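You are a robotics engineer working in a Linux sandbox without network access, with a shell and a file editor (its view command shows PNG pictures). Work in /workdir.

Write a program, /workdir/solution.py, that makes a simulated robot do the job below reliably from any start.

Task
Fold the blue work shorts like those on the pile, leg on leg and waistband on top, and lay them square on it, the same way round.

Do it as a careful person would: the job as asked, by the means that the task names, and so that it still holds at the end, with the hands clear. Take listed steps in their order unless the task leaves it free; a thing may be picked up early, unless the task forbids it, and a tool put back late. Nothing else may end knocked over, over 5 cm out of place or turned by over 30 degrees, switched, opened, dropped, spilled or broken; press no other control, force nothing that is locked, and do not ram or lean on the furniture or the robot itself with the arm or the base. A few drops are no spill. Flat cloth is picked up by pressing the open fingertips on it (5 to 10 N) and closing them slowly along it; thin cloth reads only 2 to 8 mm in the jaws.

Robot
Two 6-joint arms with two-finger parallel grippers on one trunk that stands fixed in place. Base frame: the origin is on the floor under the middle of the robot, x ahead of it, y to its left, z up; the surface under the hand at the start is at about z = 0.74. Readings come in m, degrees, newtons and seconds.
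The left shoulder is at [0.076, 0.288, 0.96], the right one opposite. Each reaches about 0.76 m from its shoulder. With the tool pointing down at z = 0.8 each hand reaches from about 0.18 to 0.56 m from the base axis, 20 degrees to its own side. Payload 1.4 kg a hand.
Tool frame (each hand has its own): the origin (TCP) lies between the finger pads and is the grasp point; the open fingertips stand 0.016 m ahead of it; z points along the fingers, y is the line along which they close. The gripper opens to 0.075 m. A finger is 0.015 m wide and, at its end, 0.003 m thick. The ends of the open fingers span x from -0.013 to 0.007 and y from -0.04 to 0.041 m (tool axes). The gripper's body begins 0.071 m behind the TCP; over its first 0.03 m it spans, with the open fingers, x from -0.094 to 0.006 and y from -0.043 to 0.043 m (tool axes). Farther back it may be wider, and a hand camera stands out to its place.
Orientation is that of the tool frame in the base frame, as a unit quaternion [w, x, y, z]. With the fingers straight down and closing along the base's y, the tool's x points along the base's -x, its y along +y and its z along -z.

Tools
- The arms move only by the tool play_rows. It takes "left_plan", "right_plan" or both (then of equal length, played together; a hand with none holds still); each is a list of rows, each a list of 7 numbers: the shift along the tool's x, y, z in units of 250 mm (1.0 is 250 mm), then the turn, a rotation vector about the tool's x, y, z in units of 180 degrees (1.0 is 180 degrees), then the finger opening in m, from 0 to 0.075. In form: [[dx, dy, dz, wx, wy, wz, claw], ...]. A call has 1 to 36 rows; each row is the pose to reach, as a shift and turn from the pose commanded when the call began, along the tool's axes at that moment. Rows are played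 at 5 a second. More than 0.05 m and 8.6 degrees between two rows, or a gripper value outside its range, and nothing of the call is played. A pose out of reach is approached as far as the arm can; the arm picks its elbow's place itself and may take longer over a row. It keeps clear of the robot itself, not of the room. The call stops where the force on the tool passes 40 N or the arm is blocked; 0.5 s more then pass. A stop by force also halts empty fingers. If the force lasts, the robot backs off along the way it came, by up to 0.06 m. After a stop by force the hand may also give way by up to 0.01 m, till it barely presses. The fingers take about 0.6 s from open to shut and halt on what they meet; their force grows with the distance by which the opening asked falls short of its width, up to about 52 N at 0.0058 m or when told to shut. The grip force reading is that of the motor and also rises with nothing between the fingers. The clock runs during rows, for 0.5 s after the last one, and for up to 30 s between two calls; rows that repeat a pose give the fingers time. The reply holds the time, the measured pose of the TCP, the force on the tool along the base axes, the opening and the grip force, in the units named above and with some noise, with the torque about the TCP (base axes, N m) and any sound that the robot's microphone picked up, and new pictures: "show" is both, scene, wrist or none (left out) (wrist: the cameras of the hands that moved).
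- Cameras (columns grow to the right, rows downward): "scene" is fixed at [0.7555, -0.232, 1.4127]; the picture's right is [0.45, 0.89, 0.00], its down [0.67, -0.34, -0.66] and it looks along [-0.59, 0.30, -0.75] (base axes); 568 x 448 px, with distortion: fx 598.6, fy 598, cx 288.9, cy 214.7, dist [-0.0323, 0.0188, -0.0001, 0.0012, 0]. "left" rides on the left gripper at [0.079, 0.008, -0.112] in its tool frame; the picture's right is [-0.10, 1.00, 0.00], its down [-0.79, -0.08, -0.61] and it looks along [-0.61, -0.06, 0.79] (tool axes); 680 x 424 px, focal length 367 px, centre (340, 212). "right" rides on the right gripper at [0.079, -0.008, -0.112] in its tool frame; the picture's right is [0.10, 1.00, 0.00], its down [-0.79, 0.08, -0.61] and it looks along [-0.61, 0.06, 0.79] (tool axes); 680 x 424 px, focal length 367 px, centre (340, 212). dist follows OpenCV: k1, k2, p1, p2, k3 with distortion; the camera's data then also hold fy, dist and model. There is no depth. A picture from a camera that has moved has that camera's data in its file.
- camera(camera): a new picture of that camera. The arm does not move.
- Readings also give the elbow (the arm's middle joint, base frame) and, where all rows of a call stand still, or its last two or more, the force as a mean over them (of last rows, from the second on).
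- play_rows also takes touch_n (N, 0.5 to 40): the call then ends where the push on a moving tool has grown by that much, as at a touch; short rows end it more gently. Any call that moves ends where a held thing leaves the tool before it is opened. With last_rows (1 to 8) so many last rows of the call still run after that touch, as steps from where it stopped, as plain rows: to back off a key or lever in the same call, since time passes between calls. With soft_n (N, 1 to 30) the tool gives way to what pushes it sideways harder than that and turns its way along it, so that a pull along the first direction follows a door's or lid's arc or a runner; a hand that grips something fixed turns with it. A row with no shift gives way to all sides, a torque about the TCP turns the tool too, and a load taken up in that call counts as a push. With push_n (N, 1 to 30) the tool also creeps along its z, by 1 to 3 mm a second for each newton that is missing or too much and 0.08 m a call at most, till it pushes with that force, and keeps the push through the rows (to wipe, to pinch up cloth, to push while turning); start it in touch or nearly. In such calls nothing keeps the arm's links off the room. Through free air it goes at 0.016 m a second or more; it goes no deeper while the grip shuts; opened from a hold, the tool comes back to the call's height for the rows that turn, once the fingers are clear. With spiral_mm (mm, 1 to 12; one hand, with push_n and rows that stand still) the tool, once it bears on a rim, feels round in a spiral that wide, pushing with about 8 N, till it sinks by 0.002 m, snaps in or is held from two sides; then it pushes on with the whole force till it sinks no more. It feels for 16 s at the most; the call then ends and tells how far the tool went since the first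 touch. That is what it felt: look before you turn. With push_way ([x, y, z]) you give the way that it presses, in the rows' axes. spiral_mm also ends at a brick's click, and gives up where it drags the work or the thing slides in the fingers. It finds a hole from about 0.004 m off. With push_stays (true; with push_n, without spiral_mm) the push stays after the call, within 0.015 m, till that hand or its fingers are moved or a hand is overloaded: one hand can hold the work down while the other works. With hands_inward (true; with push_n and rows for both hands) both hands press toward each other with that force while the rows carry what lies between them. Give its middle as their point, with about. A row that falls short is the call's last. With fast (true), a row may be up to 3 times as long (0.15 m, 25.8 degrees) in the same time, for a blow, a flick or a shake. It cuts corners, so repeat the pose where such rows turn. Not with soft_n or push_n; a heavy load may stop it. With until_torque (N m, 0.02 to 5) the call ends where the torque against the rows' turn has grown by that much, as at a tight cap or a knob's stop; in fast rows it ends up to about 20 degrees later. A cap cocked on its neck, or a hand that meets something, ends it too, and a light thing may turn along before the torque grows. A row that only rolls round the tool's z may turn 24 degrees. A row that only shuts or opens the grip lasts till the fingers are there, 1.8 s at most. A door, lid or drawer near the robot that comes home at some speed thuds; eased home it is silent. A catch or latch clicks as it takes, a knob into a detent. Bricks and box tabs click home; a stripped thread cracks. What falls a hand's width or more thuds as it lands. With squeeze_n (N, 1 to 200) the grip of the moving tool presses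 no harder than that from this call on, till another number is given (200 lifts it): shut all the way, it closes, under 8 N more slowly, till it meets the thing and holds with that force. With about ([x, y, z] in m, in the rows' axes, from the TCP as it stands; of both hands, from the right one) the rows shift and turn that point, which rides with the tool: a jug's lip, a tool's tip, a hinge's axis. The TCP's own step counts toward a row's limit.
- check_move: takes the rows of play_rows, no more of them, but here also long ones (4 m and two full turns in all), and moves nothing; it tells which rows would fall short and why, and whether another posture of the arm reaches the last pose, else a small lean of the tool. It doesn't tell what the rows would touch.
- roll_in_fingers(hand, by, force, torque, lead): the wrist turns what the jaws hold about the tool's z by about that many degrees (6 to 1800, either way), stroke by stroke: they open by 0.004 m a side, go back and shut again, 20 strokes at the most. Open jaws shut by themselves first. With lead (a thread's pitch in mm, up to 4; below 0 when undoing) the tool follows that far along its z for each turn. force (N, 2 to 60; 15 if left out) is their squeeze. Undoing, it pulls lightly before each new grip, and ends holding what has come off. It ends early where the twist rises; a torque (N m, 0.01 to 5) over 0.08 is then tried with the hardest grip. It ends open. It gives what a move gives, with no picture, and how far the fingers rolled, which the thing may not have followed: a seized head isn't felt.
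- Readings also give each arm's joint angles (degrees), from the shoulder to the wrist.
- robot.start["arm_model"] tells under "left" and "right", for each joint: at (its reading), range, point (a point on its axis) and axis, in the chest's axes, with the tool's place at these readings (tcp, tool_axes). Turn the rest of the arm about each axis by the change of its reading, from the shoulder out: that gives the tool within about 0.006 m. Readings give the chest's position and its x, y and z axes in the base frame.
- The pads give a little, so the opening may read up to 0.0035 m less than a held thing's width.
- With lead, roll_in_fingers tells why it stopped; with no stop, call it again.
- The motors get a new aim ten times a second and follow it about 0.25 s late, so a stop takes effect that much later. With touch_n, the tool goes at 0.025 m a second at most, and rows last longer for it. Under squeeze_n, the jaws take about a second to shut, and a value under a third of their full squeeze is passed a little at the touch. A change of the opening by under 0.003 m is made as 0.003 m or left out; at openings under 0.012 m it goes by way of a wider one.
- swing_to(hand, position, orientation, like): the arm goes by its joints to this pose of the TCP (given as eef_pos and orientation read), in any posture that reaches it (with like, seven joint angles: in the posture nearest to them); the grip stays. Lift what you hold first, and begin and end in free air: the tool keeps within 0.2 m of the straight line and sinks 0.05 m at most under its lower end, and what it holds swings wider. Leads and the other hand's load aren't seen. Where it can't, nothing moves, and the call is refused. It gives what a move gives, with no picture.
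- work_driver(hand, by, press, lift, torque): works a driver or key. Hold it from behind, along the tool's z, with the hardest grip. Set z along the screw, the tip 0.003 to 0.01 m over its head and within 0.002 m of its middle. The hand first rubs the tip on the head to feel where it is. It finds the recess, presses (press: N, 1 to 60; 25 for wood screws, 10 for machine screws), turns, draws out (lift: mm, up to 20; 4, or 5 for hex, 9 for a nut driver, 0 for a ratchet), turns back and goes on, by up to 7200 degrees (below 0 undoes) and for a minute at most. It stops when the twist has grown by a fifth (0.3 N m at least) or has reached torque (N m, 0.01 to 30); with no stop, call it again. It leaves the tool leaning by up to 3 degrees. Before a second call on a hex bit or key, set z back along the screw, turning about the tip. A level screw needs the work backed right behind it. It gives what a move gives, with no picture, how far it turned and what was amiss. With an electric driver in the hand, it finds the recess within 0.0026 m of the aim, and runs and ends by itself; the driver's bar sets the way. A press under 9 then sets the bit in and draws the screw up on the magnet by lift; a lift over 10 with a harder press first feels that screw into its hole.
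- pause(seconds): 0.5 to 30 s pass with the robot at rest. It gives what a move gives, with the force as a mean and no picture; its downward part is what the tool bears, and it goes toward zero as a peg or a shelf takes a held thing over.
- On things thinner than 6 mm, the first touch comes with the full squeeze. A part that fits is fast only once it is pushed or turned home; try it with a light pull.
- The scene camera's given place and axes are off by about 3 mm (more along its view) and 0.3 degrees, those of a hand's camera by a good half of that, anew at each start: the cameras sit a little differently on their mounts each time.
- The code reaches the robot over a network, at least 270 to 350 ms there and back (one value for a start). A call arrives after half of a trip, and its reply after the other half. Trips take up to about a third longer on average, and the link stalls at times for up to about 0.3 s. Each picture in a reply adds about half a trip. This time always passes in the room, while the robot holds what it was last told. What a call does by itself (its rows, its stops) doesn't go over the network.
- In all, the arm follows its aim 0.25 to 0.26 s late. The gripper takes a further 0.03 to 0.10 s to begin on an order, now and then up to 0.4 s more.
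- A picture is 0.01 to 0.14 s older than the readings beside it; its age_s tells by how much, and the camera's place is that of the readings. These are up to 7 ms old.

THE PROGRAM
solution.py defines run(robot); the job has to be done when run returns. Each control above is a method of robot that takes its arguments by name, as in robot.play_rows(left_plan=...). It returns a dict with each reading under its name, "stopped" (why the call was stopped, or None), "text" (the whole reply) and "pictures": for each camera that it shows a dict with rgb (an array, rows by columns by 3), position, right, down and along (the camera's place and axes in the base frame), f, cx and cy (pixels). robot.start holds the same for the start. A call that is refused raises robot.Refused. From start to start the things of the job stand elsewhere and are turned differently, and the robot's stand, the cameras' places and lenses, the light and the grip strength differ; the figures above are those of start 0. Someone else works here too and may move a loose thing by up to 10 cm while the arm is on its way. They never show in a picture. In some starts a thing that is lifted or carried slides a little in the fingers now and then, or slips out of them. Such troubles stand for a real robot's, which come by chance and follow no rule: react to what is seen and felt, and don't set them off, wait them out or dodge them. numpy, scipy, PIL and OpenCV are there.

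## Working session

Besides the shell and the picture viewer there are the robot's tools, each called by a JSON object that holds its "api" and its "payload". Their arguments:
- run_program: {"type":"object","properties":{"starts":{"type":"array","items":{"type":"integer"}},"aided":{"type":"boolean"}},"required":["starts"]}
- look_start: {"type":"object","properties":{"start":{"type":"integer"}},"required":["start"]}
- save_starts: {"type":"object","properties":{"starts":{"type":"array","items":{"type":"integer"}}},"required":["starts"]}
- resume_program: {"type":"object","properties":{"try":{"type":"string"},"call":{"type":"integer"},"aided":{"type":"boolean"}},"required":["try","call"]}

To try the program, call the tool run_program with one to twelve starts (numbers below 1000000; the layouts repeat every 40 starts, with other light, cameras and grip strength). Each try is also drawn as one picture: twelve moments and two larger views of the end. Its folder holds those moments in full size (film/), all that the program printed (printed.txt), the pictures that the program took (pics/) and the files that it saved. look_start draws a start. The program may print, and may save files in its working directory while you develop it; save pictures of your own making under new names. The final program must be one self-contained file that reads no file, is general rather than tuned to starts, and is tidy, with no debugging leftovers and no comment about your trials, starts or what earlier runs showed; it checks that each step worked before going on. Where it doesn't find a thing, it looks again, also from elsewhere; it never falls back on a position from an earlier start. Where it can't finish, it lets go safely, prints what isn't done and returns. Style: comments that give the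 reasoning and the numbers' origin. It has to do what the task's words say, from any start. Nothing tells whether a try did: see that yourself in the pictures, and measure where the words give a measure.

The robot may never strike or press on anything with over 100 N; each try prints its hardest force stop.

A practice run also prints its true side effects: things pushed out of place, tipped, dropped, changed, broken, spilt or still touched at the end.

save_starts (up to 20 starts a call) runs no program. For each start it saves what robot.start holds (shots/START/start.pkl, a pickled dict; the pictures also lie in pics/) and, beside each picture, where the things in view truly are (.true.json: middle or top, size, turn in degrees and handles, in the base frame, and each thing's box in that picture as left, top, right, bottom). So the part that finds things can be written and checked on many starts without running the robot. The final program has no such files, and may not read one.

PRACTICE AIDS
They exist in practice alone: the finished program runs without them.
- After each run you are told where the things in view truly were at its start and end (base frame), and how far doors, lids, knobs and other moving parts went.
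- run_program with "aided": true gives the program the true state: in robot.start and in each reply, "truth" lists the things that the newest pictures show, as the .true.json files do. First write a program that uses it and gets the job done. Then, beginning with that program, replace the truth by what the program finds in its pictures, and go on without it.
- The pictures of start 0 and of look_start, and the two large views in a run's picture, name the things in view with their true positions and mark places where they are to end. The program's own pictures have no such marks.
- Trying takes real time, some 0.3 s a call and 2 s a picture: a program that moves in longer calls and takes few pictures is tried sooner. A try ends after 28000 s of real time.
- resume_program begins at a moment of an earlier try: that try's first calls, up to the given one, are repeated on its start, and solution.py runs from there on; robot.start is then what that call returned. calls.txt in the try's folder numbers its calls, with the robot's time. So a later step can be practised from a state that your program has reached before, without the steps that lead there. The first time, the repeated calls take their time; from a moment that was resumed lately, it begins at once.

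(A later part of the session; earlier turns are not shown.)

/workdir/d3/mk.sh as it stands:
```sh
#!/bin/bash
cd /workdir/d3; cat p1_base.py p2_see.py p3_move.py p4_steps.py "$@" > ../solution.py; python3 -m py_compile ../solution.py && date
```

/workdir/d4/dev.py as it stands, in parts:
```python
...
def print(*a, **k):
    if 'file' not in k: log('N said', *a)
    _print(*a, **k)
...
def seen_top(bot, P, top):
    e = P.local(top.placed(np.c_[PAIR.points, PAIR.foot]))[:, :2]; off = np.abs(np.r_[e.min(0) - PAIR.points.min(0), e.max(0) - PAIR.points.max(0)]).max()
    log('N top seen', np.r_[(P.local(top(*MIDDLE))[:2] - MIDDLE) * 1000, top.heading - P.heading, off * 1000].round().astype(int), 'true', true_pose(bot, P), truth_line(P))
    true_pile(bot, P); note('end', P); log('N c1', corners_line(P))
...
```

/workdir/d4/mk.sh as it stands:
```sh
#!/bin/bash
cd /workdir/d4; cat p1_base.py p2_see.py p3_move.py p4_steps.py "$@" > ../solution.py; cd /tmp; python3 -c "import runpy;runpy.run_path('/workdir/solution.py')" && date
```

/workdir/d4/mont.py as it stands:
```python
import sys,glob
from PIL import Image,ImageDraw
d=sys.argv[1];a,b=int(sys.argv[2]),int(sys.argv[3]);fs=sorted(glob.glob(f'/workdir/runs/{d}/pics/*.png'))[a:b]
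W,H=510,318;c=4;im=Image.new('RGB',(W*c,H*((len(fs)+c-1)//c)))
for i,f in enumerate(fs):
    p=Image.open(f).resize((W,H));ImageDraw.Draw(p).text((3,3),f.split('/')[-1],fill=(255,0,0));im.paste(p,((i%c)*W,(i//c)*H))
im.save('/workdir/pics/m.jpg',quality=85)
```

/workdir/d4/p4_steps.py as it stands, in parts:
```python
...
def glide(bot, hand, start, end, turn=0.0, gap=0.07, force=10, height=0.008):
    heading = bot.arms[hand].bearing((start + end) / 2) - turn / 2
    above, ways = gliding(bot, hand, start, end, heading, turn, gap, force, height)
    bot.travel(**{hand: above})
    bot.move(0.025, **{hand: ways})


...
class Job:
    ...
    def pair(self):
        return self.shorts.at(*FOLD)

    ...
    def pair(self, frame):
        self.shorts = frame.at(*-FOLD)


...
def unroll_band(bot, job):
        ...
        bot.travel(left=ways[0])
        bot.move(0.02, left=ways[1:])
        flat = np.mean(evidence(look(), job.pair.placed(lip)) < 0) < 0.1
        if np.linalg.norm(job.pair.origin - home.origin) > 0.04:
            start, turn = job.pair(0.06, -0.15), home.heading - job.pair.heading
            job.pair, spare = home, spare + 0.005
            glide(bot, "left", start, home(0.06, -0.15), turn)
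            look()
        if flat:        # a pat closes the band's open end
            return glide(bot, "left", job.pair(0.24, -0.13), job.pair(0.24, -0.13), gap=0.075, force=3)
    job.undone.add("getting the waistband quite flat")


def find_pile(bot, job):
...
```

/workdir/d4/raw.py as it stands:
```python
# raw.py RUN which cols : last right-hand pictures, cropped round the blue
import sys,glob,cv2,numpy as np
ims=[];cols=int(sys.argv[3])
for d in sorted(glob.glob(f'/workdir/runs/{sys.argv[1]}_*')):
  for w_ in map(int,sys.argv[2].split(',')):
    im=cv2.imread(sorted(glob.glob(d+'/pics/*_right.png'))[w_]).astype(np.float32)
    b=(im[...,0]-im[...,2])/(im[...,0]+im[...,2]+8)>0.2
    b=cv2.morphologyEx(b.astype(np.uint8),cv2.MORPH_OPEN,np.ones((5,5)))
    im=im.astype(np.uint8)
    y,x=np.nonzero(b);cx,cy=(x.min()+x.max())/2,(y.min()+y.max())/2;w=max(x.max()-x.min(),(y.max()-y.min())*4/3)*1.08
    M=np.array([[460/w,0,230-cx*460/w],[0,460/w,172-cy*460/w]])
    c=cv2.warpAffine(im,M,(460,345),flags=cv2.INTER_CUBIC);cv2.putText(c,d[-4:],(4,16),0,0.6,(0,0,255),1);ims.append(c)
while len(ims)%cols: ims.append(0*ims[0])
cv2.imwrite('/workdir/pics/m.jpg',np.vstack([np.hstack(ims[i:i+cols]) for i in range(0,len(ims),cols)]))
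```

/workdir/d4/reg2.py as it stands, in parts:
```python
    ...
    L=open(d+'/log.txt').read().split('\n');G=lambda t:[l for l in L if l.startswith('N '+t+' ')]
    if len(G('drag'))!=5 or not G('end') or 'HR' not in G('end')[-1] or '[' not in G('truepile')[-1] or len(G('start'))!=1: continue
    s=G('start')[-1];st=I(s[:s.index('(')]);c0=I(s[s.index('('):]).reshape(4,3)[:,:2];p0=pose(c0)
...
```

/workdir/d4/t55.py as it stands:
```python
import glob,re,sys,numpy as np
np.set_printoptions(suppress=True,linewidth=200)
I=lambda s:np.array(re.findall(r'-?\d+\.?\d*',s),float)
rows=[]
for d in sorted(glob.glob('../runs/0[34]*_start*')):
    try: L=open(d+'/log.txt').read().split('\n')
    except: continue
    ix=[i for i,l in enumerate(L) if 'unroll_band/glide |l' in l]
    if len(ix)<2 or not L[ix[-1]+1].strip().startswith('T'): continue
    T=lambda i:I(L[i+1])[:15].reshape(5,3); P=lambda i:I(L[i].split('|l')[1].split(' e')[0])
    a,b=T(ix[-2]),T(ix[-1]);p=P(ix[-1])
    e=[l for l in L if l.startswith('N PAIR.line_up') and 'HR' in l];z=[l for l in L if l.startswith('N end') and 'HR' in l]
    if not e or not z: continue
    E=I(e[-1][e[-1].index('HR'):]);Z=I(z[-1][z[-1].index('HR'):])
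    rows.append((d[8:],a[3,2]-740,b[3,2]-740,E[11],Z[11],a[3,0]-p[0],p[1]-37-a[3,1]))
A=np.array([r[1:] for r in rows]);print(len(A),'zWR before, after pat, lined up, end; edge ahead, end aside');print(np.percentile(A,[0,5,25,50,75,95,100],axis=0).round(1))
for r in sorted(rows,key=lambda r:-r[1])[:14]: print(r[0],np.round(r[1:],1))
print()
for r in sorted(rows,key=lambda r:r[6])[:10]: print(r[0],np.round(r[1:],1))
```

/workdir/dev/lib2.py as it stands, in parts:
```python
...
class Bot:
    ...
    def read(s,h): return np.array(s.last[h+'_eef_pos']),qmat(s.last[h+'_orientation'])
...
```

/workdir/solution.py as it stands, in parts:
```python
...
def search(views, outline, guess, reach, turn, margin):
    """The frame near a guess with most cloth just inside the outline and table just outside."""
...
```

View /workdir/pics/m.jpg

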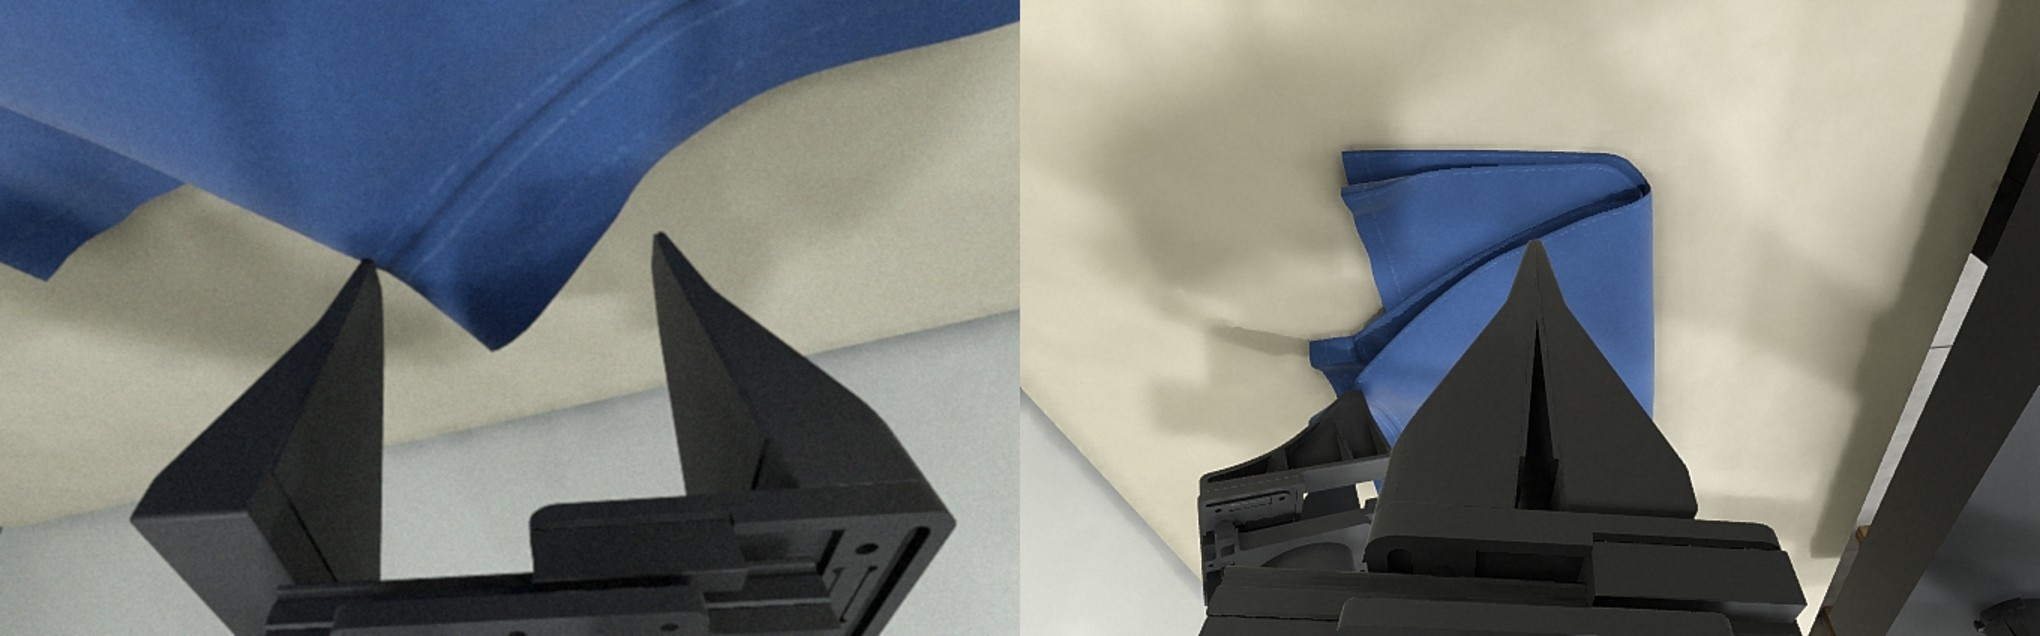

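```bash
cd /workdir/d4; cat >> t55.py <<'E'
print()
for lo,hi in ((-40,-8),(-8,-3),(-3,2),(2,7),(7,20)):
    k=(A[:,5]>=lo)&(A[:,5]<hi);print(lo,hi,k.sum(),A[k,:4].mean(0).round(1),(A[k,0]-A[k,1]).mean().round(1))
for d in sorted(glob.glob('../runs/04[0-3]_start*')):
    L=open(d+'/log.txt').read().split('\n');a=[l for l in L if l.startswith('N laid')];b=[l for l in L if l.startswith('N brush')]
    if a and b and 'HR' in a[0]:
        f=lambda l:I(l[l.index('HR'):l.index(' C ')]);x,y=f(a[0]),f(b[-1]);print(d[8:],x[[8,11,15]],y[[8,11,15]],end=' | ')
E
python3 t55.py | tail -7; python3 raw.py 053 -2,-1 6
```

```text
-40 -8 6 [35.8 32.8 33.7 56. ] 3.0
-8 -3 17 [30.6 25.2 26.1 44.8] 5.4
-3 2 35 [30.5 24.4 24.9 48.7] 6.1
2 7 15 [29.3 23.1 23.5 45.7] 6.2
7 20 12 [21.7 16.8 17.2 41.9] 4.8
041_start1046 [46. 55. 62.] [41. 55. 63.] | 041_start1051 [36. 48. 62.] [35. 47. 63.] | 041_start1052 [34. 50. 63.] [33. 54. 65.] | 041_start1059 [36. 40. 64.] [35. 40. 64.] | 041_start1065 [39. 42. 64.] [38. 49. 65.] | 041_start1066 [34. 42. 63.] [33. 42. 65.] | 041_start1072 [35. 49. 62.] [33. 49. 65.] | 041_start1075 [34. 43. 62.] [33. 54. 63.] | 041_start1076 [34. 41. 61.] [33. 41. 63.] | 042_start1046 [43. 56. 74.] [42. 55. 75.] | 042_start1051 [37. 49. 62.] [36. 49. 60.] | 042_start1059 [40. 56. 62.] [40. 54. 61.] | 042_start1065 [36. 50. 64.] [34. 50. 62.] | 042_start1066 [34. 53. 63.] [34. 56. 64.] | 042_start1072 [34. 58. 65.] [34. 57. 64.] | 042_start1075 [35. 54. 66.] [34. 53. 65.] | 042_start1076 [40. 55. 65.] [39. 60. 67.] | 042_start12 [34. 51. 65.] [34. 50. 61.] | 042_start75 [35. 51. 63.] [35. 53. 62.] | 043_start1018 [35. 54. 63.] [35. 59. 65.] | 043_start1019 [34. 59. 67.] [34. 59. 66.] | 043_start1028 [37. 50. 69.] [35. 58. 68.] | 043_start1034 [39. 47. 75.] [39. 51. 75.]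 | 043_start1046 [35. 47. 65.] [34. 53. 63.] | 043_start1052 [34. 48. 64.] [34. 48. 60.] | 043_start1059 [40. 53. 63.] [39. 56. 64.] | 043_start1065 [35. 57. 64.] [34. 56. 62.] | 043_start1072 [35. 60. 67.] [34. 62. 67.] | 043_start1075 [34. 50. 63.] [34. 53. 62.] | 043_start1076 [41. 60. 71.] [41. 63. 73.] | 043_start115 [34. 56. 65.] [34. 56. 65.] | 
```

View /workdir/pics/m.jpg

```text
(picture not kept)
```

```bash
cd /workdir/d4; cat ev.py | head -30; python3 ev.py <<'E'
1096 460 -695 459 -689 531 -578 522 -578 536 -398 387 -520 403 -537 -95
1097 472 -662 468 -663 513 -535 508 -540 487 -359 364 -507 381 -518 -84
1098 507 -680 504 -681 534 -527 530 -545 483 -366 383 -528 405 -541 -76
1099 471 -791 470 -785 585 -681 571 -695 627 -518 454 -600 466 -620 -109
1100 423 -712 408 -709 511 -573 494 -607 517 -422 362 -528 372 -554 -98
1101 496 -787 493 -787 564 -649 555 -669 552 -482 413 -614 425 -629 -88
1102 482 -752 479 -748 514 -619 509 -625 474 -447 363 -602 382 -611 -76
1103 472 -686 471 -682 531 -562 527 -568 531 -387 388 -515 407 -531 -91
1105 443 -678 436 -668 558 -584 553 -591 621 -416 439 -487 454 -515 -112
1106 455 -656 454 -642 529 -538 523 -542 537 -357 386 -479 401 -494 -97
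1107 413 -671 411 -664 475 -544 467 -547 466 -366 328 -501 339 -511 -92
E
```

```text
# stdin lines: start  HRx HRy HLx HLy WLx WLy WRx WRy Nx Ny Mx My (mm) [pile x y yaw] -> pile frame
from off import *
T=json.load(open('/workdir/d4/piles.json'));A=[]
for l in sys.stdin:
    a=list(map(float,l.split()))
    if not a: continue
    p=[a[13]/1000,a[14]/1000,a[15]] if len(a)>13 else T[str(int(a[0])%40)];P=Frame(p[:2],p[2]+90).at(*-MIDDLE)
    c=P.local(np.c_[np.array(a[1:13]).reshape(6,2)/1000,np.zeros(6)])[:,:2]*1000;A.append(c)
    print(int(a[0]),' '.join(f'{n}({x:4.0f} {y:4.0f})' for n,(x,y) in zip(['HR','HL','WL','WR','N','M'],c)))
print('mean',np.mean(A,0).round().astype(int).tolist());print('sd',np.std(A,0).round().astype(int).tolist())
1096 HR( 202 -303) HL( 200 -298) WL( 262 -181) WR( 253 -181) N( 251   -1) M( 114 -135)
1097 HR( 206 -304) HL( 202 -304) WL( 260 -182) WR( 255 -186) N( 253   -4) M( 115 -138)
1098 HR( 196 -311) HL( 193 -311) WL( 260 -169) WR( 251 -185) N( 249   -0) M( 113 -133)
1099 HR( 191 -311) HL( 189 -306) WL( 263 -170) WR( 255 -188) N( 250   -2) M( 113 -136)
1100 HR( 203 -300) HL( 188 -299) WL( 271 -150) WR( 259 -187) N( 256   -0) M( 117 -127)
1101 HR( 196 -311) HL( 193 -311) WL( 269 -176) WR( 260 -196) N( 263   -9) M( 120 -136)
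1102 HR( 194 -312) HL( 192 -307) WL( 257 -191) WR( 251 -195) N( 260  -14) M( 115 -138)
1103 HR( 199 -305) HL( 198 -301) WL( 256 -180) WR( 252 -186) N( 252   -5) M( 112 -135)
1105 HR( 182 -306) HL( 172 -300) WL( 253 -176) WR( 251 -184) N( 249    3) M( 107 -131)
1106 HR( 204 -305) HL( 202 -291) WL( 263 -179) WR( 258 -184) N( 249    2) M( 114 -138)
1107 HR( 211 -308) HL( 208 -301) WL( 268 -179) WR( 260 -183) N( 253   -2) M( 120 -141)
mean [[199, -307], [194, -303], [262, -176], [255, -187], [253, -3], [114, -135]]
sd [[8, 4], [9, 6], [5, 10], [3, 4], [4, 5], [4, 4]]
```

```bash
cd /workdir/d4; python3 - <<'E'
s=open('p4_steps.py').read()
old='''        if flat:        # a pat closes the band's open end
            return glide(bot, "left", job.pair(0.24, -0.13), job.pair(0.24, -0.13), gap=0.075, force=3)
'''
new='''        if flat:
            # A pat closes the band's open end. The fingertips keep 2 cm off the edges, which can snag on them.
            spot = job.pair(0.235, -0.108)
            return glide(bot, "left", spot, spot, gap=0.075, force=3)
'''
assert old in s; open('p4_steps.py','w').write(s.replace(old,new))
E
./mk.sh; python3 dry.py 19,35,32,18; awk 'length>120' ../solution.py; cp ../solution.py old12/solution_056.py; cp p4_steps.py old12/p4_056.py
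```

```text
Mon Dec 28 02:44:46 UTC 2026
start 19
The shorts are folded and lie square on the pile.
  clock 212 0
start 35
The shorts are folded and lie square on the pile.
  clock 202 0
start 32
The shorts are folded and lie square on the pile.
  clock 207 0
start 18
The shorts are folded and lie square on the pile.
  clock 201 0
```

{"api": "run_program", "payload": {"starts": [1108,1109,1110,1111,1112,1113,1114,1115,1116,1117,1118,1119]}}

```text
start 1108: the program ran to its end; ended at 217 s after 67 calls; force stops 0; side effects: none; picture: runs/056_start1108/film.png
truly, at the start (base frame, m): blue work shorts middle [0.476, -0.05, 0.743], its own corners (two of the hem, then the upper outer ends) [[0.735, -0.35, 0.746], [0.691, 0.283, 0.746], [0.221, 0.131, 0.747], [0.249, -0.261, 0.751]], the middle of its top edge [0.235, -0.067, 0.742], 100% lying open; folded blue shorts middle [0.436, -0.575, 0.764], turned -91.0 degrees; folded blue shorts middle [0.416, -0.574, 0.748], turned -94.0 degrees
truly, at the end (base frame, m): blue work shorts middle [0.417, -0.557, 0.782], its own corners (two of the hem, then the upper outer ends) [[0.491, -0.733, 0.774], [0.484, -0.727, 0.792], [0.565, -0.602, 0.776], [0.559, -0.612, 0.8]], the middle of its top edge [0.562, -0.425, 0.795], 30% lying open; folded blue shorts middle [0.436, -0.575, 0.764], turned -91.0 degrees; folded blue shorts middle [0.416, -0.574, 0.748], turned -94.0 degrees
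The shorts are folded and lie square on the pile.

start 1109: the program ran to its end; ended at 215 s after 67 calls; force stops 0; side effects: none; picture: runs/056_start1109/film.png
truly, at the start (base frame, m): blue work shorts middle [0.476, -0.05, 0.743], its own corners (two of the hem, then the upper outer ends) [[0.735, -0.35, 0.746], [0.691, 0.283, 0.746], [0.221, 0.131, 0.747], [0.249, -0.261, 0.751]], the middle of its top edge [0.235, -0.067, 0.742], 100% lying open; folded blue shorts middle [0.417, -0.55, 0.764], turned -81.0 degrees; folded blue shorts middle [0.4, -0.549, 0.748], turned -84.0 degrees
truly, at the end (base frame, m): blue work shorts middle [0.4, -0.526, 0.782], its own corners (two of the hem, then the upper outer ends) [[0.51, -0.685, 0.774], [0.503, -0.675, 0.797], [0.551, -0.531, 0.773], [0.55, -0.559, 0.79]], the middle of its top edge [0.517, -0.38, 0.796], 31% lying open; folded blue shorts middle [0.417, -0.55, 0.764], turned -81.0 degrees; folded blue shorts middle [0.4, -0.549, 0.748], turned -84.0 degrees
The shorts are folded and lie square on the pile.

start 1110: the program ran to its end; ended at 214 s after 67 calls; force stops 0; side effects: none; picture: runs/056_start1110/film.png
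truly, at the start (base frame, m): blue work shorts middle [0.426, 0.0, 0.743], its own corners (two of the hem, then the upper outer ends) [[0.685, -0.3, 0.746], [0.641, 0.333, 0.746], [0.171, 0.181, 0.747], [0.199, -0.211, 0.751]], the middle of its top edge [0.185, -0.017, 0.742], 100% lying open; folded blue shorts middle [0.401, -0.491, 0.764], turned -96.0 degrees; folded blue shorts middle [0.382, -0.483, 0.748], turned -98.0 degrees
truly, at the end (base frame, m): blue work shorts middle [0.377, -0.472, 0.782], its own corners (two of the hem, then the upper outer ends) [[0.428, -0.657, 0.773], [0.422, -0.654, 0.789], [0.526, -0.524, 0.774], [0.519, -0.541, 0.787]], the middle of its top edge [0.53, -0.35, 0.795], 30% lying open; folded blue shorts middle [0.401, -0.491, 0.764], turned -96.0 degrees; folded blue shorts middle [0.382, -0.483, 0.748], turned -98.0 degrees
The shorts are folded and lie square on the pile.

start 1111: the program ran to its end; ended at 213 s after 67 calls; force stops 0; side effects: none; picture: runs/056_start1111/film.png
truly, at the start (base frame, m): blue work shorts middle [0.426, -0.05, 0.743], its own corners (two of the hem, then the upper outer ends) [[0.685, -0.35, 0.746], [0.641, 0.283, 0.746], [0.171, 0.131, 0.747], [0.199, -0.261, 0.751]], the middle of its top edge [0.185, -0.067, 0.742], 100% lying open
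truly, at the end (base frame, m): blue work shorts middle [0.354, -0.562, 0.782], its own corners (two of the hem, then the upper outer ends) [[0.438, -0.738, 0.772], [0.434, -0.723, 0.795], [0.496, -0.599, 0.776], [0.493, -0.624, 0.793]], the middle of its top edge [0.492, -0.439, 0.799], 30% lying open
The shorts are folded and lie square on the pile.

start 1112: the program ran to its end; ended at 226 s after 69 calls; force stops 0; side effects: none; picture: runs/056_start1112/film.png
truly, at the start (base frame, m): blue work shorts middle [0.426, 0.1, 0.743], its own corners (two of the hem, then the upper outer ends) [[0.685, -0.2, 0.746], [0.641, 0.433, 0.746], [0.171, 0.281, 0.747], [0.199, -0.111, 0.751]], the middle of its top edge [0.185, 0.083, 0.742], 100% lying open; folded blue shorts middle [0.403, -0.397, 0.764], turned -91.0 degrees; folded blue shorts middle [0.383, -0.397, 0.748], turned -94.0 degrees
truly, at the end (base frame, m): blue work shorts middle [0.385, -0.384, 0.782], its own corners (two of the hem, then the upper outer ends) [[0.467, -0.558, 0.771], [0.465, -0.561, 0.787], [0.531, -0.432, 0.774], [0.523, -0.427, 0.803]], the middle of its top edge [0.522, -0.248, 0.789], 29% lying open; folded blue shorts middle [0.403, -0.397, 0.764], turned -91.0 degrees; folded blue shorts middle [0.383, -0.397, 0.748], turned -94.0 degrees
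The shorts are folded and lie square on the pile.

start 1113: the program ran to its end; ended at 221 s after 69 calls; force stops 0; side effects: none; picture: runs/056_start1113/film.png
truly, at the start (base frame, m): blue work shorts middle [0.426, 0.0, 0.743], its own corners (two of the hem, then the upper outer ends) [[0.685, -0.3, 0.746], [0.641, 0.333, 0.746], [0.171, 0.181, 0.747], [0.199, -0.211, 0.751]], the middle of its top edge [0.185, -0.017, 0.742], 100% lying open; folded blue shorts middle [0.336, -0.47, 0.764], turned -88.0 degrees; folded blue shorts middle [0.317, -0.472, 0.748], turned -91.0 degrees
truly, at the end (base frame, m): blue work shorts middle [0.314, -0.452, 0.782], its own corners (two of the hem, then the upper outer ends) [[0.402, -0.623, 0.774], [0.397, -0.613, 0.799], [0.463, -0.486, 0.778], [0.457, -0.498, 0.799]], the middle of its top edge [0.45, -0.31, 0.793], 30% lying open; folded blue shorts middle [0.336, -0.47, 0.764], turned -88.0 degrees; folded blue shorts middle [0.317, -0.472, 0.748], turned -91.0 degrees
The shorts are folded and lie square on the pile.

start 1114: the program ran to its end; ended at 214 s after 67 calls; force stops 0; side effects: none; picture: runs/056_start1114/film.png
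truly, at the start (base frame, m): blue work shorts middle [0.426, 0.05, 0.743], its own corners (two of the hem, then the upper outer ends) [[0.685, -0.25, 0.746], [0.641, 0.383, 0.746], [0.171, 0.231, 0.747], [0.199, -0.161, 0.751]], the middle of its top edge [0.185, 0.033, 0.742], 100% lying open; folded blue shorts middle [0.425, -0.456, 0.764], turned -86.0 degrees; folded blue shorts middle [0.406, -0.457, 0.748], turned -88.0 degrees
truly, at the end (base frame, m): blue work shorts middle [0.407, -0.447, 0.781], its own corners (two of the hem, then the upper outer ends) [[0.51, -0.605, 0.771], [0.508, -0.599, 0.793], [0.556, -0.484, 0.774], [0.549, -0.49, 0.796]], the middle of its top edge [0.536, -0.308, 0.794], 30% lying open; folded blue shorts middle [0.425, -0.456, 0.764], turned -86.0 degrees; folded blue shorts middle [0.406, -0.457, 0.748], turned -88.0 degrees
The shorts are folded and lie square on the pile.

start 1115: the program ran to its end; ended at 228 s after 69 calls; force stops 0; side effects: none; picture: runs/056_start1115/film.png
truly, at the start (base frame, m): blue work shorts middle [0.476, -0.1, 0.743], its own corners (two of the hem, then the upper outer ends) [[0.735, -0.4, 0.746], [0.691, 0.233, 0.746], [0.221, 0.081, 0.747], [0.249, -0.311, 0.751]], the middle of its top edge [0.235, -0.117, 0.742], 100% lying open
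truly, at the end (base frame, m): blue work shorts middle [0.402, -0.616, 0.782], its own corners (two of the hem, then the upper outer ends) [[0.512, -0.767, 0.77], [0.51, -0.771, 0.785], [0.549, -0.647, 0.775], [0.539, -0.649, 0.808]], the middle of its top edge [0.524, -0.47, 0.795], 30% lying open; folded blue shorts middle [0.413, -0.632, 0.764], turned -81.0 degrees; folded blue shorts middle [0.396, -0.631, 0.748], turned -83.0 degrees
The shorts are folded and lie square on the pile.

start 1116: the program ran to its end; ended at 223 s after 69 calls; force stops 0; side effects: none; picture: runs/056_start1116/film.png
truly, at the start (base frame, m): blue work shorts middle [0.476, -0.1, 0.743], its own corners (two of the hem, then the upper outer ends) [[0.735, -0.4, 0.746], [0.691, 0.233, 0.746], [0.221, 0.081, 0.747], [0.249, -0.311, 0.751]], the middle of its top edge [0.235, -0.117, 0.742], 100% lying open; folded blue shorts middle [0.447, -0.629, 0.764], turned -79.0 degrees; folded blue shorts middle [0.43, -0.628, 0.748], turned -82.0 degrees
truly, at the end (base frame, m): blue work shorts middle [0.437, -0.623, 0.782], its own corners (two of the hem, then the upper outer ends) [[0.54, -0.785, 0.769], [0.536, -0.774, 0.797], [0.581, -0.652, 0.775], [0.579, -0.663, 0.8]], the middle of its top edge [0.563, -0.481, 0.797], 30% lying open; folded blue shorts middle [0.447, -0.629, 0.764], turned -79.0 degrees; folded blue shorts middle [0.43, -0.628, 0.748], turned -82.0 degrees
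The shorts are folded and lie square on the pile.

start 1117: the program ran to its end; ended at 220 s after 69 calls; force stops 0; side effects: none; picture: runs/056_start1117/film.png
truly, at the start (base frame, m): blue work shorts middle [0.426, 0.1, 0.743], its own corners (two of the hem, then the upper outer ends) [[0.685, -0.2, 0.746], [0.641, 0.433, 0.746], [0.171, 0.281, 0.747], [0.199, -0.111, 0.751]], the middle of its top edge [0.185, 0.083, 0.742], 100% lying open; folded blue shorts middle [0.448, -0.428, 0.764], turned -94.0 degrees; folded blue shorts middle [0.428, -0.424, 0.748], turned -96.0 degrees
truly, at the end (base frame, m): blue work shorts middle [0.428, -0.413, 0.782], its own corners (two of the hem, then the upper outer ends) [[0.493, -0.593, 0.774], [0.489, -0.596, 0.786], [0.574, -0.468, 0.774], [0.568, -0.466, 0.8]], the middle of its top edge [0.575, -0.282, 0.791], 30% lying open; folded blue shorts middle [0.448, -0.428, 0.764], turned -94.0 degrees; folded blue shorts middle [0.428, -0.424, 0.748], turned -96.0 degrees
The shorts are folded and lie square on the pile.

start 1118: the program ran to its end; ended at 214 s after 68 calls; force stops 0; side effects: none; picture: runs/056_start1118/film.png
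truly, at the start (base frame, m): blue work shorts middle [0.426, 0.05, 0.743], its own corners (two of the hem, then the upper outer ends) [[0.685, -0.25, 0.746], [0.641, 0.383, 0.746], [0.171, 0.231, 0.747], [0.199, -0.161, 0.751]], the middle of its top edge [0.185, 0.033, 0.742], 100% lying open; folded blue shorts middle [0.391, -0.483, 0.764], turned -72.0 degrees; folded blue shorts middle [0.369, -0.478, 0.748], turned -74.0 degrees
truly, at the end (base frame, m): blue work shorts middle [0.374, -0.475, 0.782], its own corners (two of the hem, then the upper outer ends) [[0.508, -0.613, 0.773], [0.503, -0.608, 0.792], [0.527, -0.472, 0.774], [0.522, -0.481, 0.798]], the middle of its top edge [0.464, -0.307, 0.793], 30% lying open; folded blue shorts middle [0.391, -0.483, 0.764], turned -72.0 degrees; folded blue shorts middle [0.369, -0.478, 0.748], turned -74.0 degrees
The shorts are folded and lie square on the pile.

start 1119: the program ran to its end; ended at 227 s after 69 calls; force stops 0; side effects: none; picture: runs/056_start1119/film.png
truly, at the start (base frame, m): blue work shorts middle [0.476, 0.1, 0.743], its own corners (two of the hem, then the upper outer ends) [[0.735, -0.2, 0.746], [0.691, 0.433, 0.746], [0.221, 0.281, 0.747], [0.249, -0.111, 0.751]], the middle of its top edge [0.235, 0.083, 0.742], 100% lying open; folded blue shorts middle [0.434, -0.422, 0.764], turned -80.0 degrees; folded blue shorts middle [0.416, -0.421, 0.748], turned -83.0 degrees
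truly, at the end (base frame, m): blue work shorts middle [0.413, -0.409, 0.782], its own corners (two of the hem, then the upper outer ends) [[0.526, -0.566, 0.775], [0.52, -0.559, 0.793], [0.564, -0.418, 0.779], [0.556, -0.438, 0.803]], the middle of its top edge [0.523, -0.256, 0.796], 30% lying open; folded blue shorts middle [0.434, -0.422, 0.764], turned -80.0 degrees; folded blue shorts middle [0.416, -0.421, 0.748], turned -83.0 degrees
The shorts are folded and lie square on the pile.
```

```bash
cd /workdir/d4; python3 ev.py <<'E'
1108 491 -733 484 -727 565 -602 559 -612 562 -425 417 -557 436 -575 -91
1109 510 -685 503 -675 551 -531 550 -559 517 -380 400 -526 417 -550 -81
1110 428 -657 422 -654 526 -524 519 -541 530 -350 377 -472 401 -491 -96
1111 438 -738 434 -723 496 -599 493 -624 492 -439 354 -562
1112 467 -558 465 -561 531 -432 523 -427 522 -248 385 -384 403 -397 -91
1113 402 -623 397 -613 463 -486 457 -498 450 -310 314 -452 336 -470 -88
1114 510 -605 508 -599 556 -484 549 -490 536 -308 407 -447 425 -456 -86
1115 512 -767 510 -771 549 -647 539 -649 524 -470 402 -616 413 -632 -81
1116 540 -785 536 -774 581 -652 579 -663 563 -481 437 -623 447 -629 -79
1117 493 -593 489 -596 574 -468 568 -466 575 -282 428 -413 448 -428 -94
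1118 508 -613 503 -608 527 -472 522 -481 464 -307 374 -475 391 -483 -72
1119 526 -566 520 -559 564 -418 556 -438 523 -256 413 -409 434 -422 -80
E
python3 raw.py 056 -2,-1 6
```

```text
1108 HR( 189 -308) HL( 182 -302) WL( 260 -176) WR( 255 -186) N( 254    1) M( 112 -133)
1109 HR( 202 -299) HL( 196 -288) WL( 266 -153) WR( 261 -181) N( 256    1) M( 118 -125)
1110 HR( 175 -313) HL( 169 -311) WL( 259 -171) WR( 254 -188) N( 245    3) M( 105 -135)
1111 HR( 212 -295) HL( 207 -280) WL( 262 -153) WR( 261 -178) N( 250    6) M( 119 -124)
1112 HR( 198 -311) HL( 196 -314) WL( 260 -184) WR( 252 -179) N( 247    0) M( 113 -138)
1113 HR( 192 -306) HL( 187 -296) WL( 257 -171) WR( 251 -183) N( 251    5) M( 110 -132)
1114 HR( 205 -306) HL( 204 -299) WL( 260 -188) WR( 252 -194) N( 252  -11) M( 114 -141)
1115 HR( 208 -300) HL( 205 -303) WL( 263 -187) WR( 253 -188) N( 266   -8) M( 123 -133)
1116 HR( 193 -322) HL( 191 -310) WL( 258 -199) WR( 254 -210) N( 273  -28) M( 122 -143)
1117 HR( 187 -312) HL( 184 -316) WL( 259 -182) WR( 253 -181) N( 248    4) M( 110 -137)
1118 HR( 202 -311) HL( 199 -304) WL( 264 -183) WR( 256 -190) N( 255   -6) M( 117 -138)
1119 HR( 197 -309) HL( 192 -301) WL( 260 -170) WR( 248 -188) N( 247   -3) M( 113 -135)
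mean [[197, -308], [193, -302], [261, -176], [254, -187], [254, -3], [115, -135]]
sd [[10, 7], [11, 10], [2, 13], [4, 8], [8, 9], [5, 6]]
```

View /workdir/pics/m.jpg

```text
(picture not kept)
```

```bash
cd /workdir/d4; cat > t56.py <<'E'
import glob,re,sys,numpy as np,json
np.set_printoptions(suppress=True,linewidth=200)
I=lambda s:np.array(re.findall(r'-?\d+\.?\d*',s),float)
for d in sorted(glob.glob('../runs/0[34]*_start*'),key=lambda d:(int(d.split('start')[1])%40,d)):
    try: L=open(d+'/log.txt').read().split('\n')
    except: continue
    G=lambda t:[l for l in L if l.startswith('N '+t)]
    if not G('start') or not G('top seen') or 'HR' not in G('top seen')[-1]: continue
    s=I(G('start')[-1])[:3]
    if s[0]>192: continue
    src=open(d+'/solution.py').read();b=re.search(r'\+ ([\d.]+) \* nearer \* toward',src)
    t=G('top seen')[-1];print(d[8:],int(d.split('start')[1])%40,'bow',b and b.group(1),'start',s,t[t.index('true'):t.index(' top ',12)][:130], G('truepile')[-1][11:].split(']')[0])
E
python3 t56.py
```

```text
031_start1019 19 bow 0.55 start [159.   73.   34.7] true [ 3 -3 -1] HR(202 -304 32) HL(184 -312 43) WL(269 -162 33) WR(247 -197 42) N(259 -17 59) [-0.3  4.   0. 
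034_start1019 19 bow 0.55 start [160.   70.   34.6] true [ 6 -8 -6] HR(186 -315 29) HL(179 -320 41) WL(266 -186 35) WR(256 -207 42) N(278 -23 59) [-0.8  3.4 -0.1
036_start1019 19 bow 0.55 start [163.  74.  36.] true [ 4 -4 -3] HR(197 -308 35) HL(196 -303 51) WL(263 -179 36) WR(248 -193 54) N(265 -13 60) [-0.1  3.4  0.2
039_start1059 19 bow 0.55 start [156.   77.   34.7] true [ 9 -4 -3] HR(201 -307 33) HL(182 -313 38) WL(274 -171 41) WR(260 -204 41) N(274 -16 59) [1.4 4.2 0.4
040_start1059 19 bow 0.55 start [154.   76.   34.2] true [ 8 -6 -3] HR(198 -309 33) HL(177 -310 49) WL(270 -171 42) WR(253 -206 41) N(272 -21 61) [0.6 3.8 0.3
041_start1059 19 bow 0.55 start [156.   76.   34.4] true [ 6 -3 -1] HR(202 -307 32) HL(184 -313 39) WL(278 -160 35) WR(262 -198 40) N(268 -10 58) [0.7 3.7 0.3
042_start1059 19 bow 0.55 start [160.   68.   34.4] true [ 13 -14  -6] HR(194 -313 28) HL(194 -318 41) WL(271 -204 40) WR(278 -208 54) N(292 -25 51) [1.1 3.9 0.3
043_start1019 19 bow 0.28 start [164.  69.  35.] true [ 4 -5 -1] HR(196 -309 32) HL(195 -309 42) WL(258 -192 34) WR(263 -184 59) N(264 -5 46) [ 0.   3.8 -0.1
043_start1059 19 bow 0.28 start [160.   72.   34.2] true [-2  0 -1] HR(189 -302 34) HL(192 -294 57) WL(267 -166 39) WR(265 -184 56) N(264 -0 56) [0.9 3.4 0.2
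031_start1025 25 bow 0.55 start [171.   79.   36.8] true [-2 -9 -2] HR(199 -314 31) HL(182 -317 51) WL(271 -181 39) WR(250 -206 44) N(262 -22 61) [4.3 2.  0.5
034_start1025 25 bow 0.55 start [169.   80.   36.7] true [ 3 -9 -4] HR(199 -316 32) HL(185 -313 54) WL(263 -180 40) WR(248 -210 41) N(266 -31 63) [4.  1.3 0.4
036_start1025 25 bow 0.55 start [171.   79.   36.4] true [-11  -7   0] HR(177 -313 33) HL(173 -300 57) WL(258 -169 39) WR(248 -193 44) N(252 -7 61) [3.9 1.5 0.5
038_start1065 25 bow 0.55 start [169.   80.   36.8] true [18 -1 -4] HR(198 -306 33) HL(184 -298 55) WL(290 -135 1) WR(323 -145 5) N(278 35 42) [2.  2.8 0.2
039_start1065 25 bow 0.55 start [170.   81.   37.4] true [-8 -2 -2] HR(179 -312 36) HL(171 -311 51) WL(267 -176 34) WR(253 -191 50) N(258 -4 59) [2.  2.8 0.2
040_start1065 25 bow 0.55 start [172.   80.   37.3] true [-9 -1 -1] HR(184 -307 36) HL(176 -307 50) WL(262 -176 34) WR(254 -182 55) N(255 4 57) [2.7 2.6 0.4
041_start1065 25 bow 0.55 start [174.   85.   38.5] true [ 1 -1  1] HR(190 -305 35) HL(174 -308 49) WL(275 -160 38) WR(266 -185 49) N(263 4 58) [2.1 2.7 0.4
042_start1065 25 bow 0.55 start [165.  84.  36.] true [ 4 -3 -1] HR(189 -310 34) HL(186 -299 57) WL(276 -172 34) WR(267 -186 50) N(269 1 56) [1.8 3.  0.4
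043_start1065 25 bow 0.28 start [171.   74.   35.8] true [-10   3   0] HR(185 -306 34) HL(187 -305 50) WL(256 -175 34) WR(258 -168 56) N(249 12 48) [2.3 2.  0.4
030_start1035 35 bow 0.55 start [188.   78.   34.3] true [14 11  0] HR(196 -290 35) HL(222 -278 42) WL(263 -179 34) WR(265 -174 56) N(271 4 54) [-4.1  2.6 -0.1
031_start115 35 bow 0.55 start [190.   75.   35.2] true [ 3 -3 -1] HR(202 -308 31) HL(197 -310 47) WL(258 -179 34) WR(234 -188 65) N(256 -21 62) [-2.7  0.7 -0.3
034_start115 35 bow 0.55 start [188.  80.  35.] true [ 5  4 -2] HR(195 -300 34) HL(191 -300 51) WL(260 -175 35) WR(253 -193 45) N(266 -10 59) [-2.7  1.  -0.1
036_start115 35 bow 0.55 start [187.   76.   34.4] true [ 4 -5 -4] HR(197 -309 33) HL(194 -305 51) WL(258 -192 35) WR(246 -206 51) N(269 -26 58) [-1.9  1.5  0. 
039_start1075 35 bow 0.55 start [192.   79.   35.3] true [ 5  0 -1] HR(202 -301 33) HL(185 -302 51) WL(266 -169 34) WR(245 -203 48) N(263 -17 59) [-2.5  2.7 -0.1
042_start1075 35 bow 0.55 start [188.   76.   33.4] true [ 7  0 -3] HR(204 -298 32) HL(199 -303 45) WL(264 -182 34) WR(240 -193 53) N(265 -15 59) [-3.3  3.  -0.1
042_start75 35 bow 0.55 start [192.   73.   34.4] true [ 5  6 -1] HR(203 -294 34) HL(194 -279 62) WL(264 -176 35) WR(254 -184 53) N(262 2 57) [-2.6  4.1 -0.1
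043_start1075 35 bow 0.28 start [192.   75.   34.7] true [ 8  1 -2] HR(202 -302 31) HL(198 -297 56) WL(263 -182 34) WR(255 -188 53) N(263 -7 58) [-4.4  3.1 -0.2
043_start115 35 bow 0.28 start [188.   76.   33.9] true [11 -2 -3] HR(190 -307 35) HL(199 -304 56) WL(264 -194 34) WR(272 -191 56) N(278 -9 51) [-2.9  1.4 -0. 
```

```bash
cd /workdir/d4; sed -e 's/if s\[0\]>192: continue/if int(d.split("start")[1])%40 not in (36,21,22,15): continue/' -e 's/0\[34\]\*/0[234]*/' t56.py > t57.py; python3 t57.py 2>&1 | cut -c1-200; grep -h "N drag\|N path\|N start\|N laid" ../runs/043_start1076/log.txt | cut -c1-200; python3 raw.py 056 -2,-1 6 >/dev/null; python3 mont.py 056_start1116 -8 100
```

```text
024_start62 22 bow None start [204.  72.  36.] true [ 8  6 -1] HR(199 -302 34) HL(190 -303 51) WL(282 -159 37) WR(257 -194 45) N(268 -9 62) [-2.  -1.8  0. 
022_start36 36 bow None start [205.   77.   36.2] true [ 3 13 -2] HR(201 -294 34) HL(197 -293 53) WL(283 -166 34) WR(268 -179 47) N(274 6 59) [ 6.4 -3.4  0.6
038_start1076 36 bow 0.55 start [203.   77.   37.3] true [51 -7  1] HR(189 -317 31) HL(180 -322 43) WL(290 -159 3) WR(370 -79 7) N(275 19 9) [ 3.7 -1.6  0.8
039_start1076 36 bow 0.55 start [201.   78.   36.4] true [ 5 -1 -2] HR(203 -312 35) HL(179 -314 49) WL(274 -163 37) WR(254 -201 39) N(265 -17 60) [ 3.6 -0.9  0.8
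040_start1076 36 bow 0.55 start [201.   76.   36.3] true [ 0 -3  0] HR(205 -313 32) HL(184 -310 53) WL(272 -158 35) WR(249 -199 41) N(257 -22 58) [ 3.5 -1.3  0.7
041_start1076 36 bow 0.55 start [201.   73.   35.9] true [ 6  6 -1] HR(207 -305 34) HL(177 -303 48) WL(279 -155 33) WR(263 -196 41) N(267 -11 58) [ 3.6 -1.3  0.7
042_start1076 36 bow 0.55 start [203.   73.   36.6] true [ 3 -1 -1] HR(205 -310 34) HL(198 -297 57) WL(269 -176 39) WR(254 -191 60) N(260 -12 61) [ 4.  -1.5  0.7
043_start1076 36 bow 0.28 start [202.   73.   36.1] true [ 2 -7 -3] HR(206 -316 30) HL(201 -310 51) WL(265 -189 41) WR(253 -200 63) N(265 -21 59) [ 4.1 -1.7  0.9
N path 262.0 -104.0 19.0 -261.0
N start [202.  73.] 36.1 (-1 -276 12) (197 -315 2) (260 5 20) (6 7 6)
N drag [176.  91.  81.] HR(341 91 2) HL(333 109 22) WL(336 249 9) WR(328 231 31) N(252 393 30) top 108 C (203 55 61) (341 91 2) (252 398 21) (24 281 6)
N drag [259. -97.  80.] HR(419 -43 2) HL(408 -29 22) WL(372 110 9) WR(371 91 30) N(252 225 29) top 106 C (291 -118 78) (419 -43 2) (251 230 21) (65 52 7)
N drag [ 122. -189.   79.] HR(296 -217 2) HL(302 -211 25) WL(331 -84 3) WR(330 -97 31) N(316 83 24) top 101 C (114 -207 100) (302 -211 25) (317 85 14) (69 54 17)
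N drag [  34. -247.   53.] HR(221 -298 29) HL(217 -292 50) WL(277 -172 41) WR(259 -186 61) N(278 -8 61) top 76 C (47 -279 43) (221 -298 29) (282 -3 43) (26 15 35)
N drag [  20. -262.   55.] HR(206 -316 30) HL(201 -310 51) WL(263 -190 41) WR(245 -204 61) N(265 -26 61) top 78 C (32 -296 44) (206 -316 30) (268 -21 43) (14 -1 36)
N laid [ -40. -275.  124.] HR(205 -316 30) HL(201 -310 51) WL(263 -190 41) WR(245 -204 60) N(264 -27 62) top 71 C (-5 -280 46) (205 -316 30) (268 -21 44) (13 -1 36)
```

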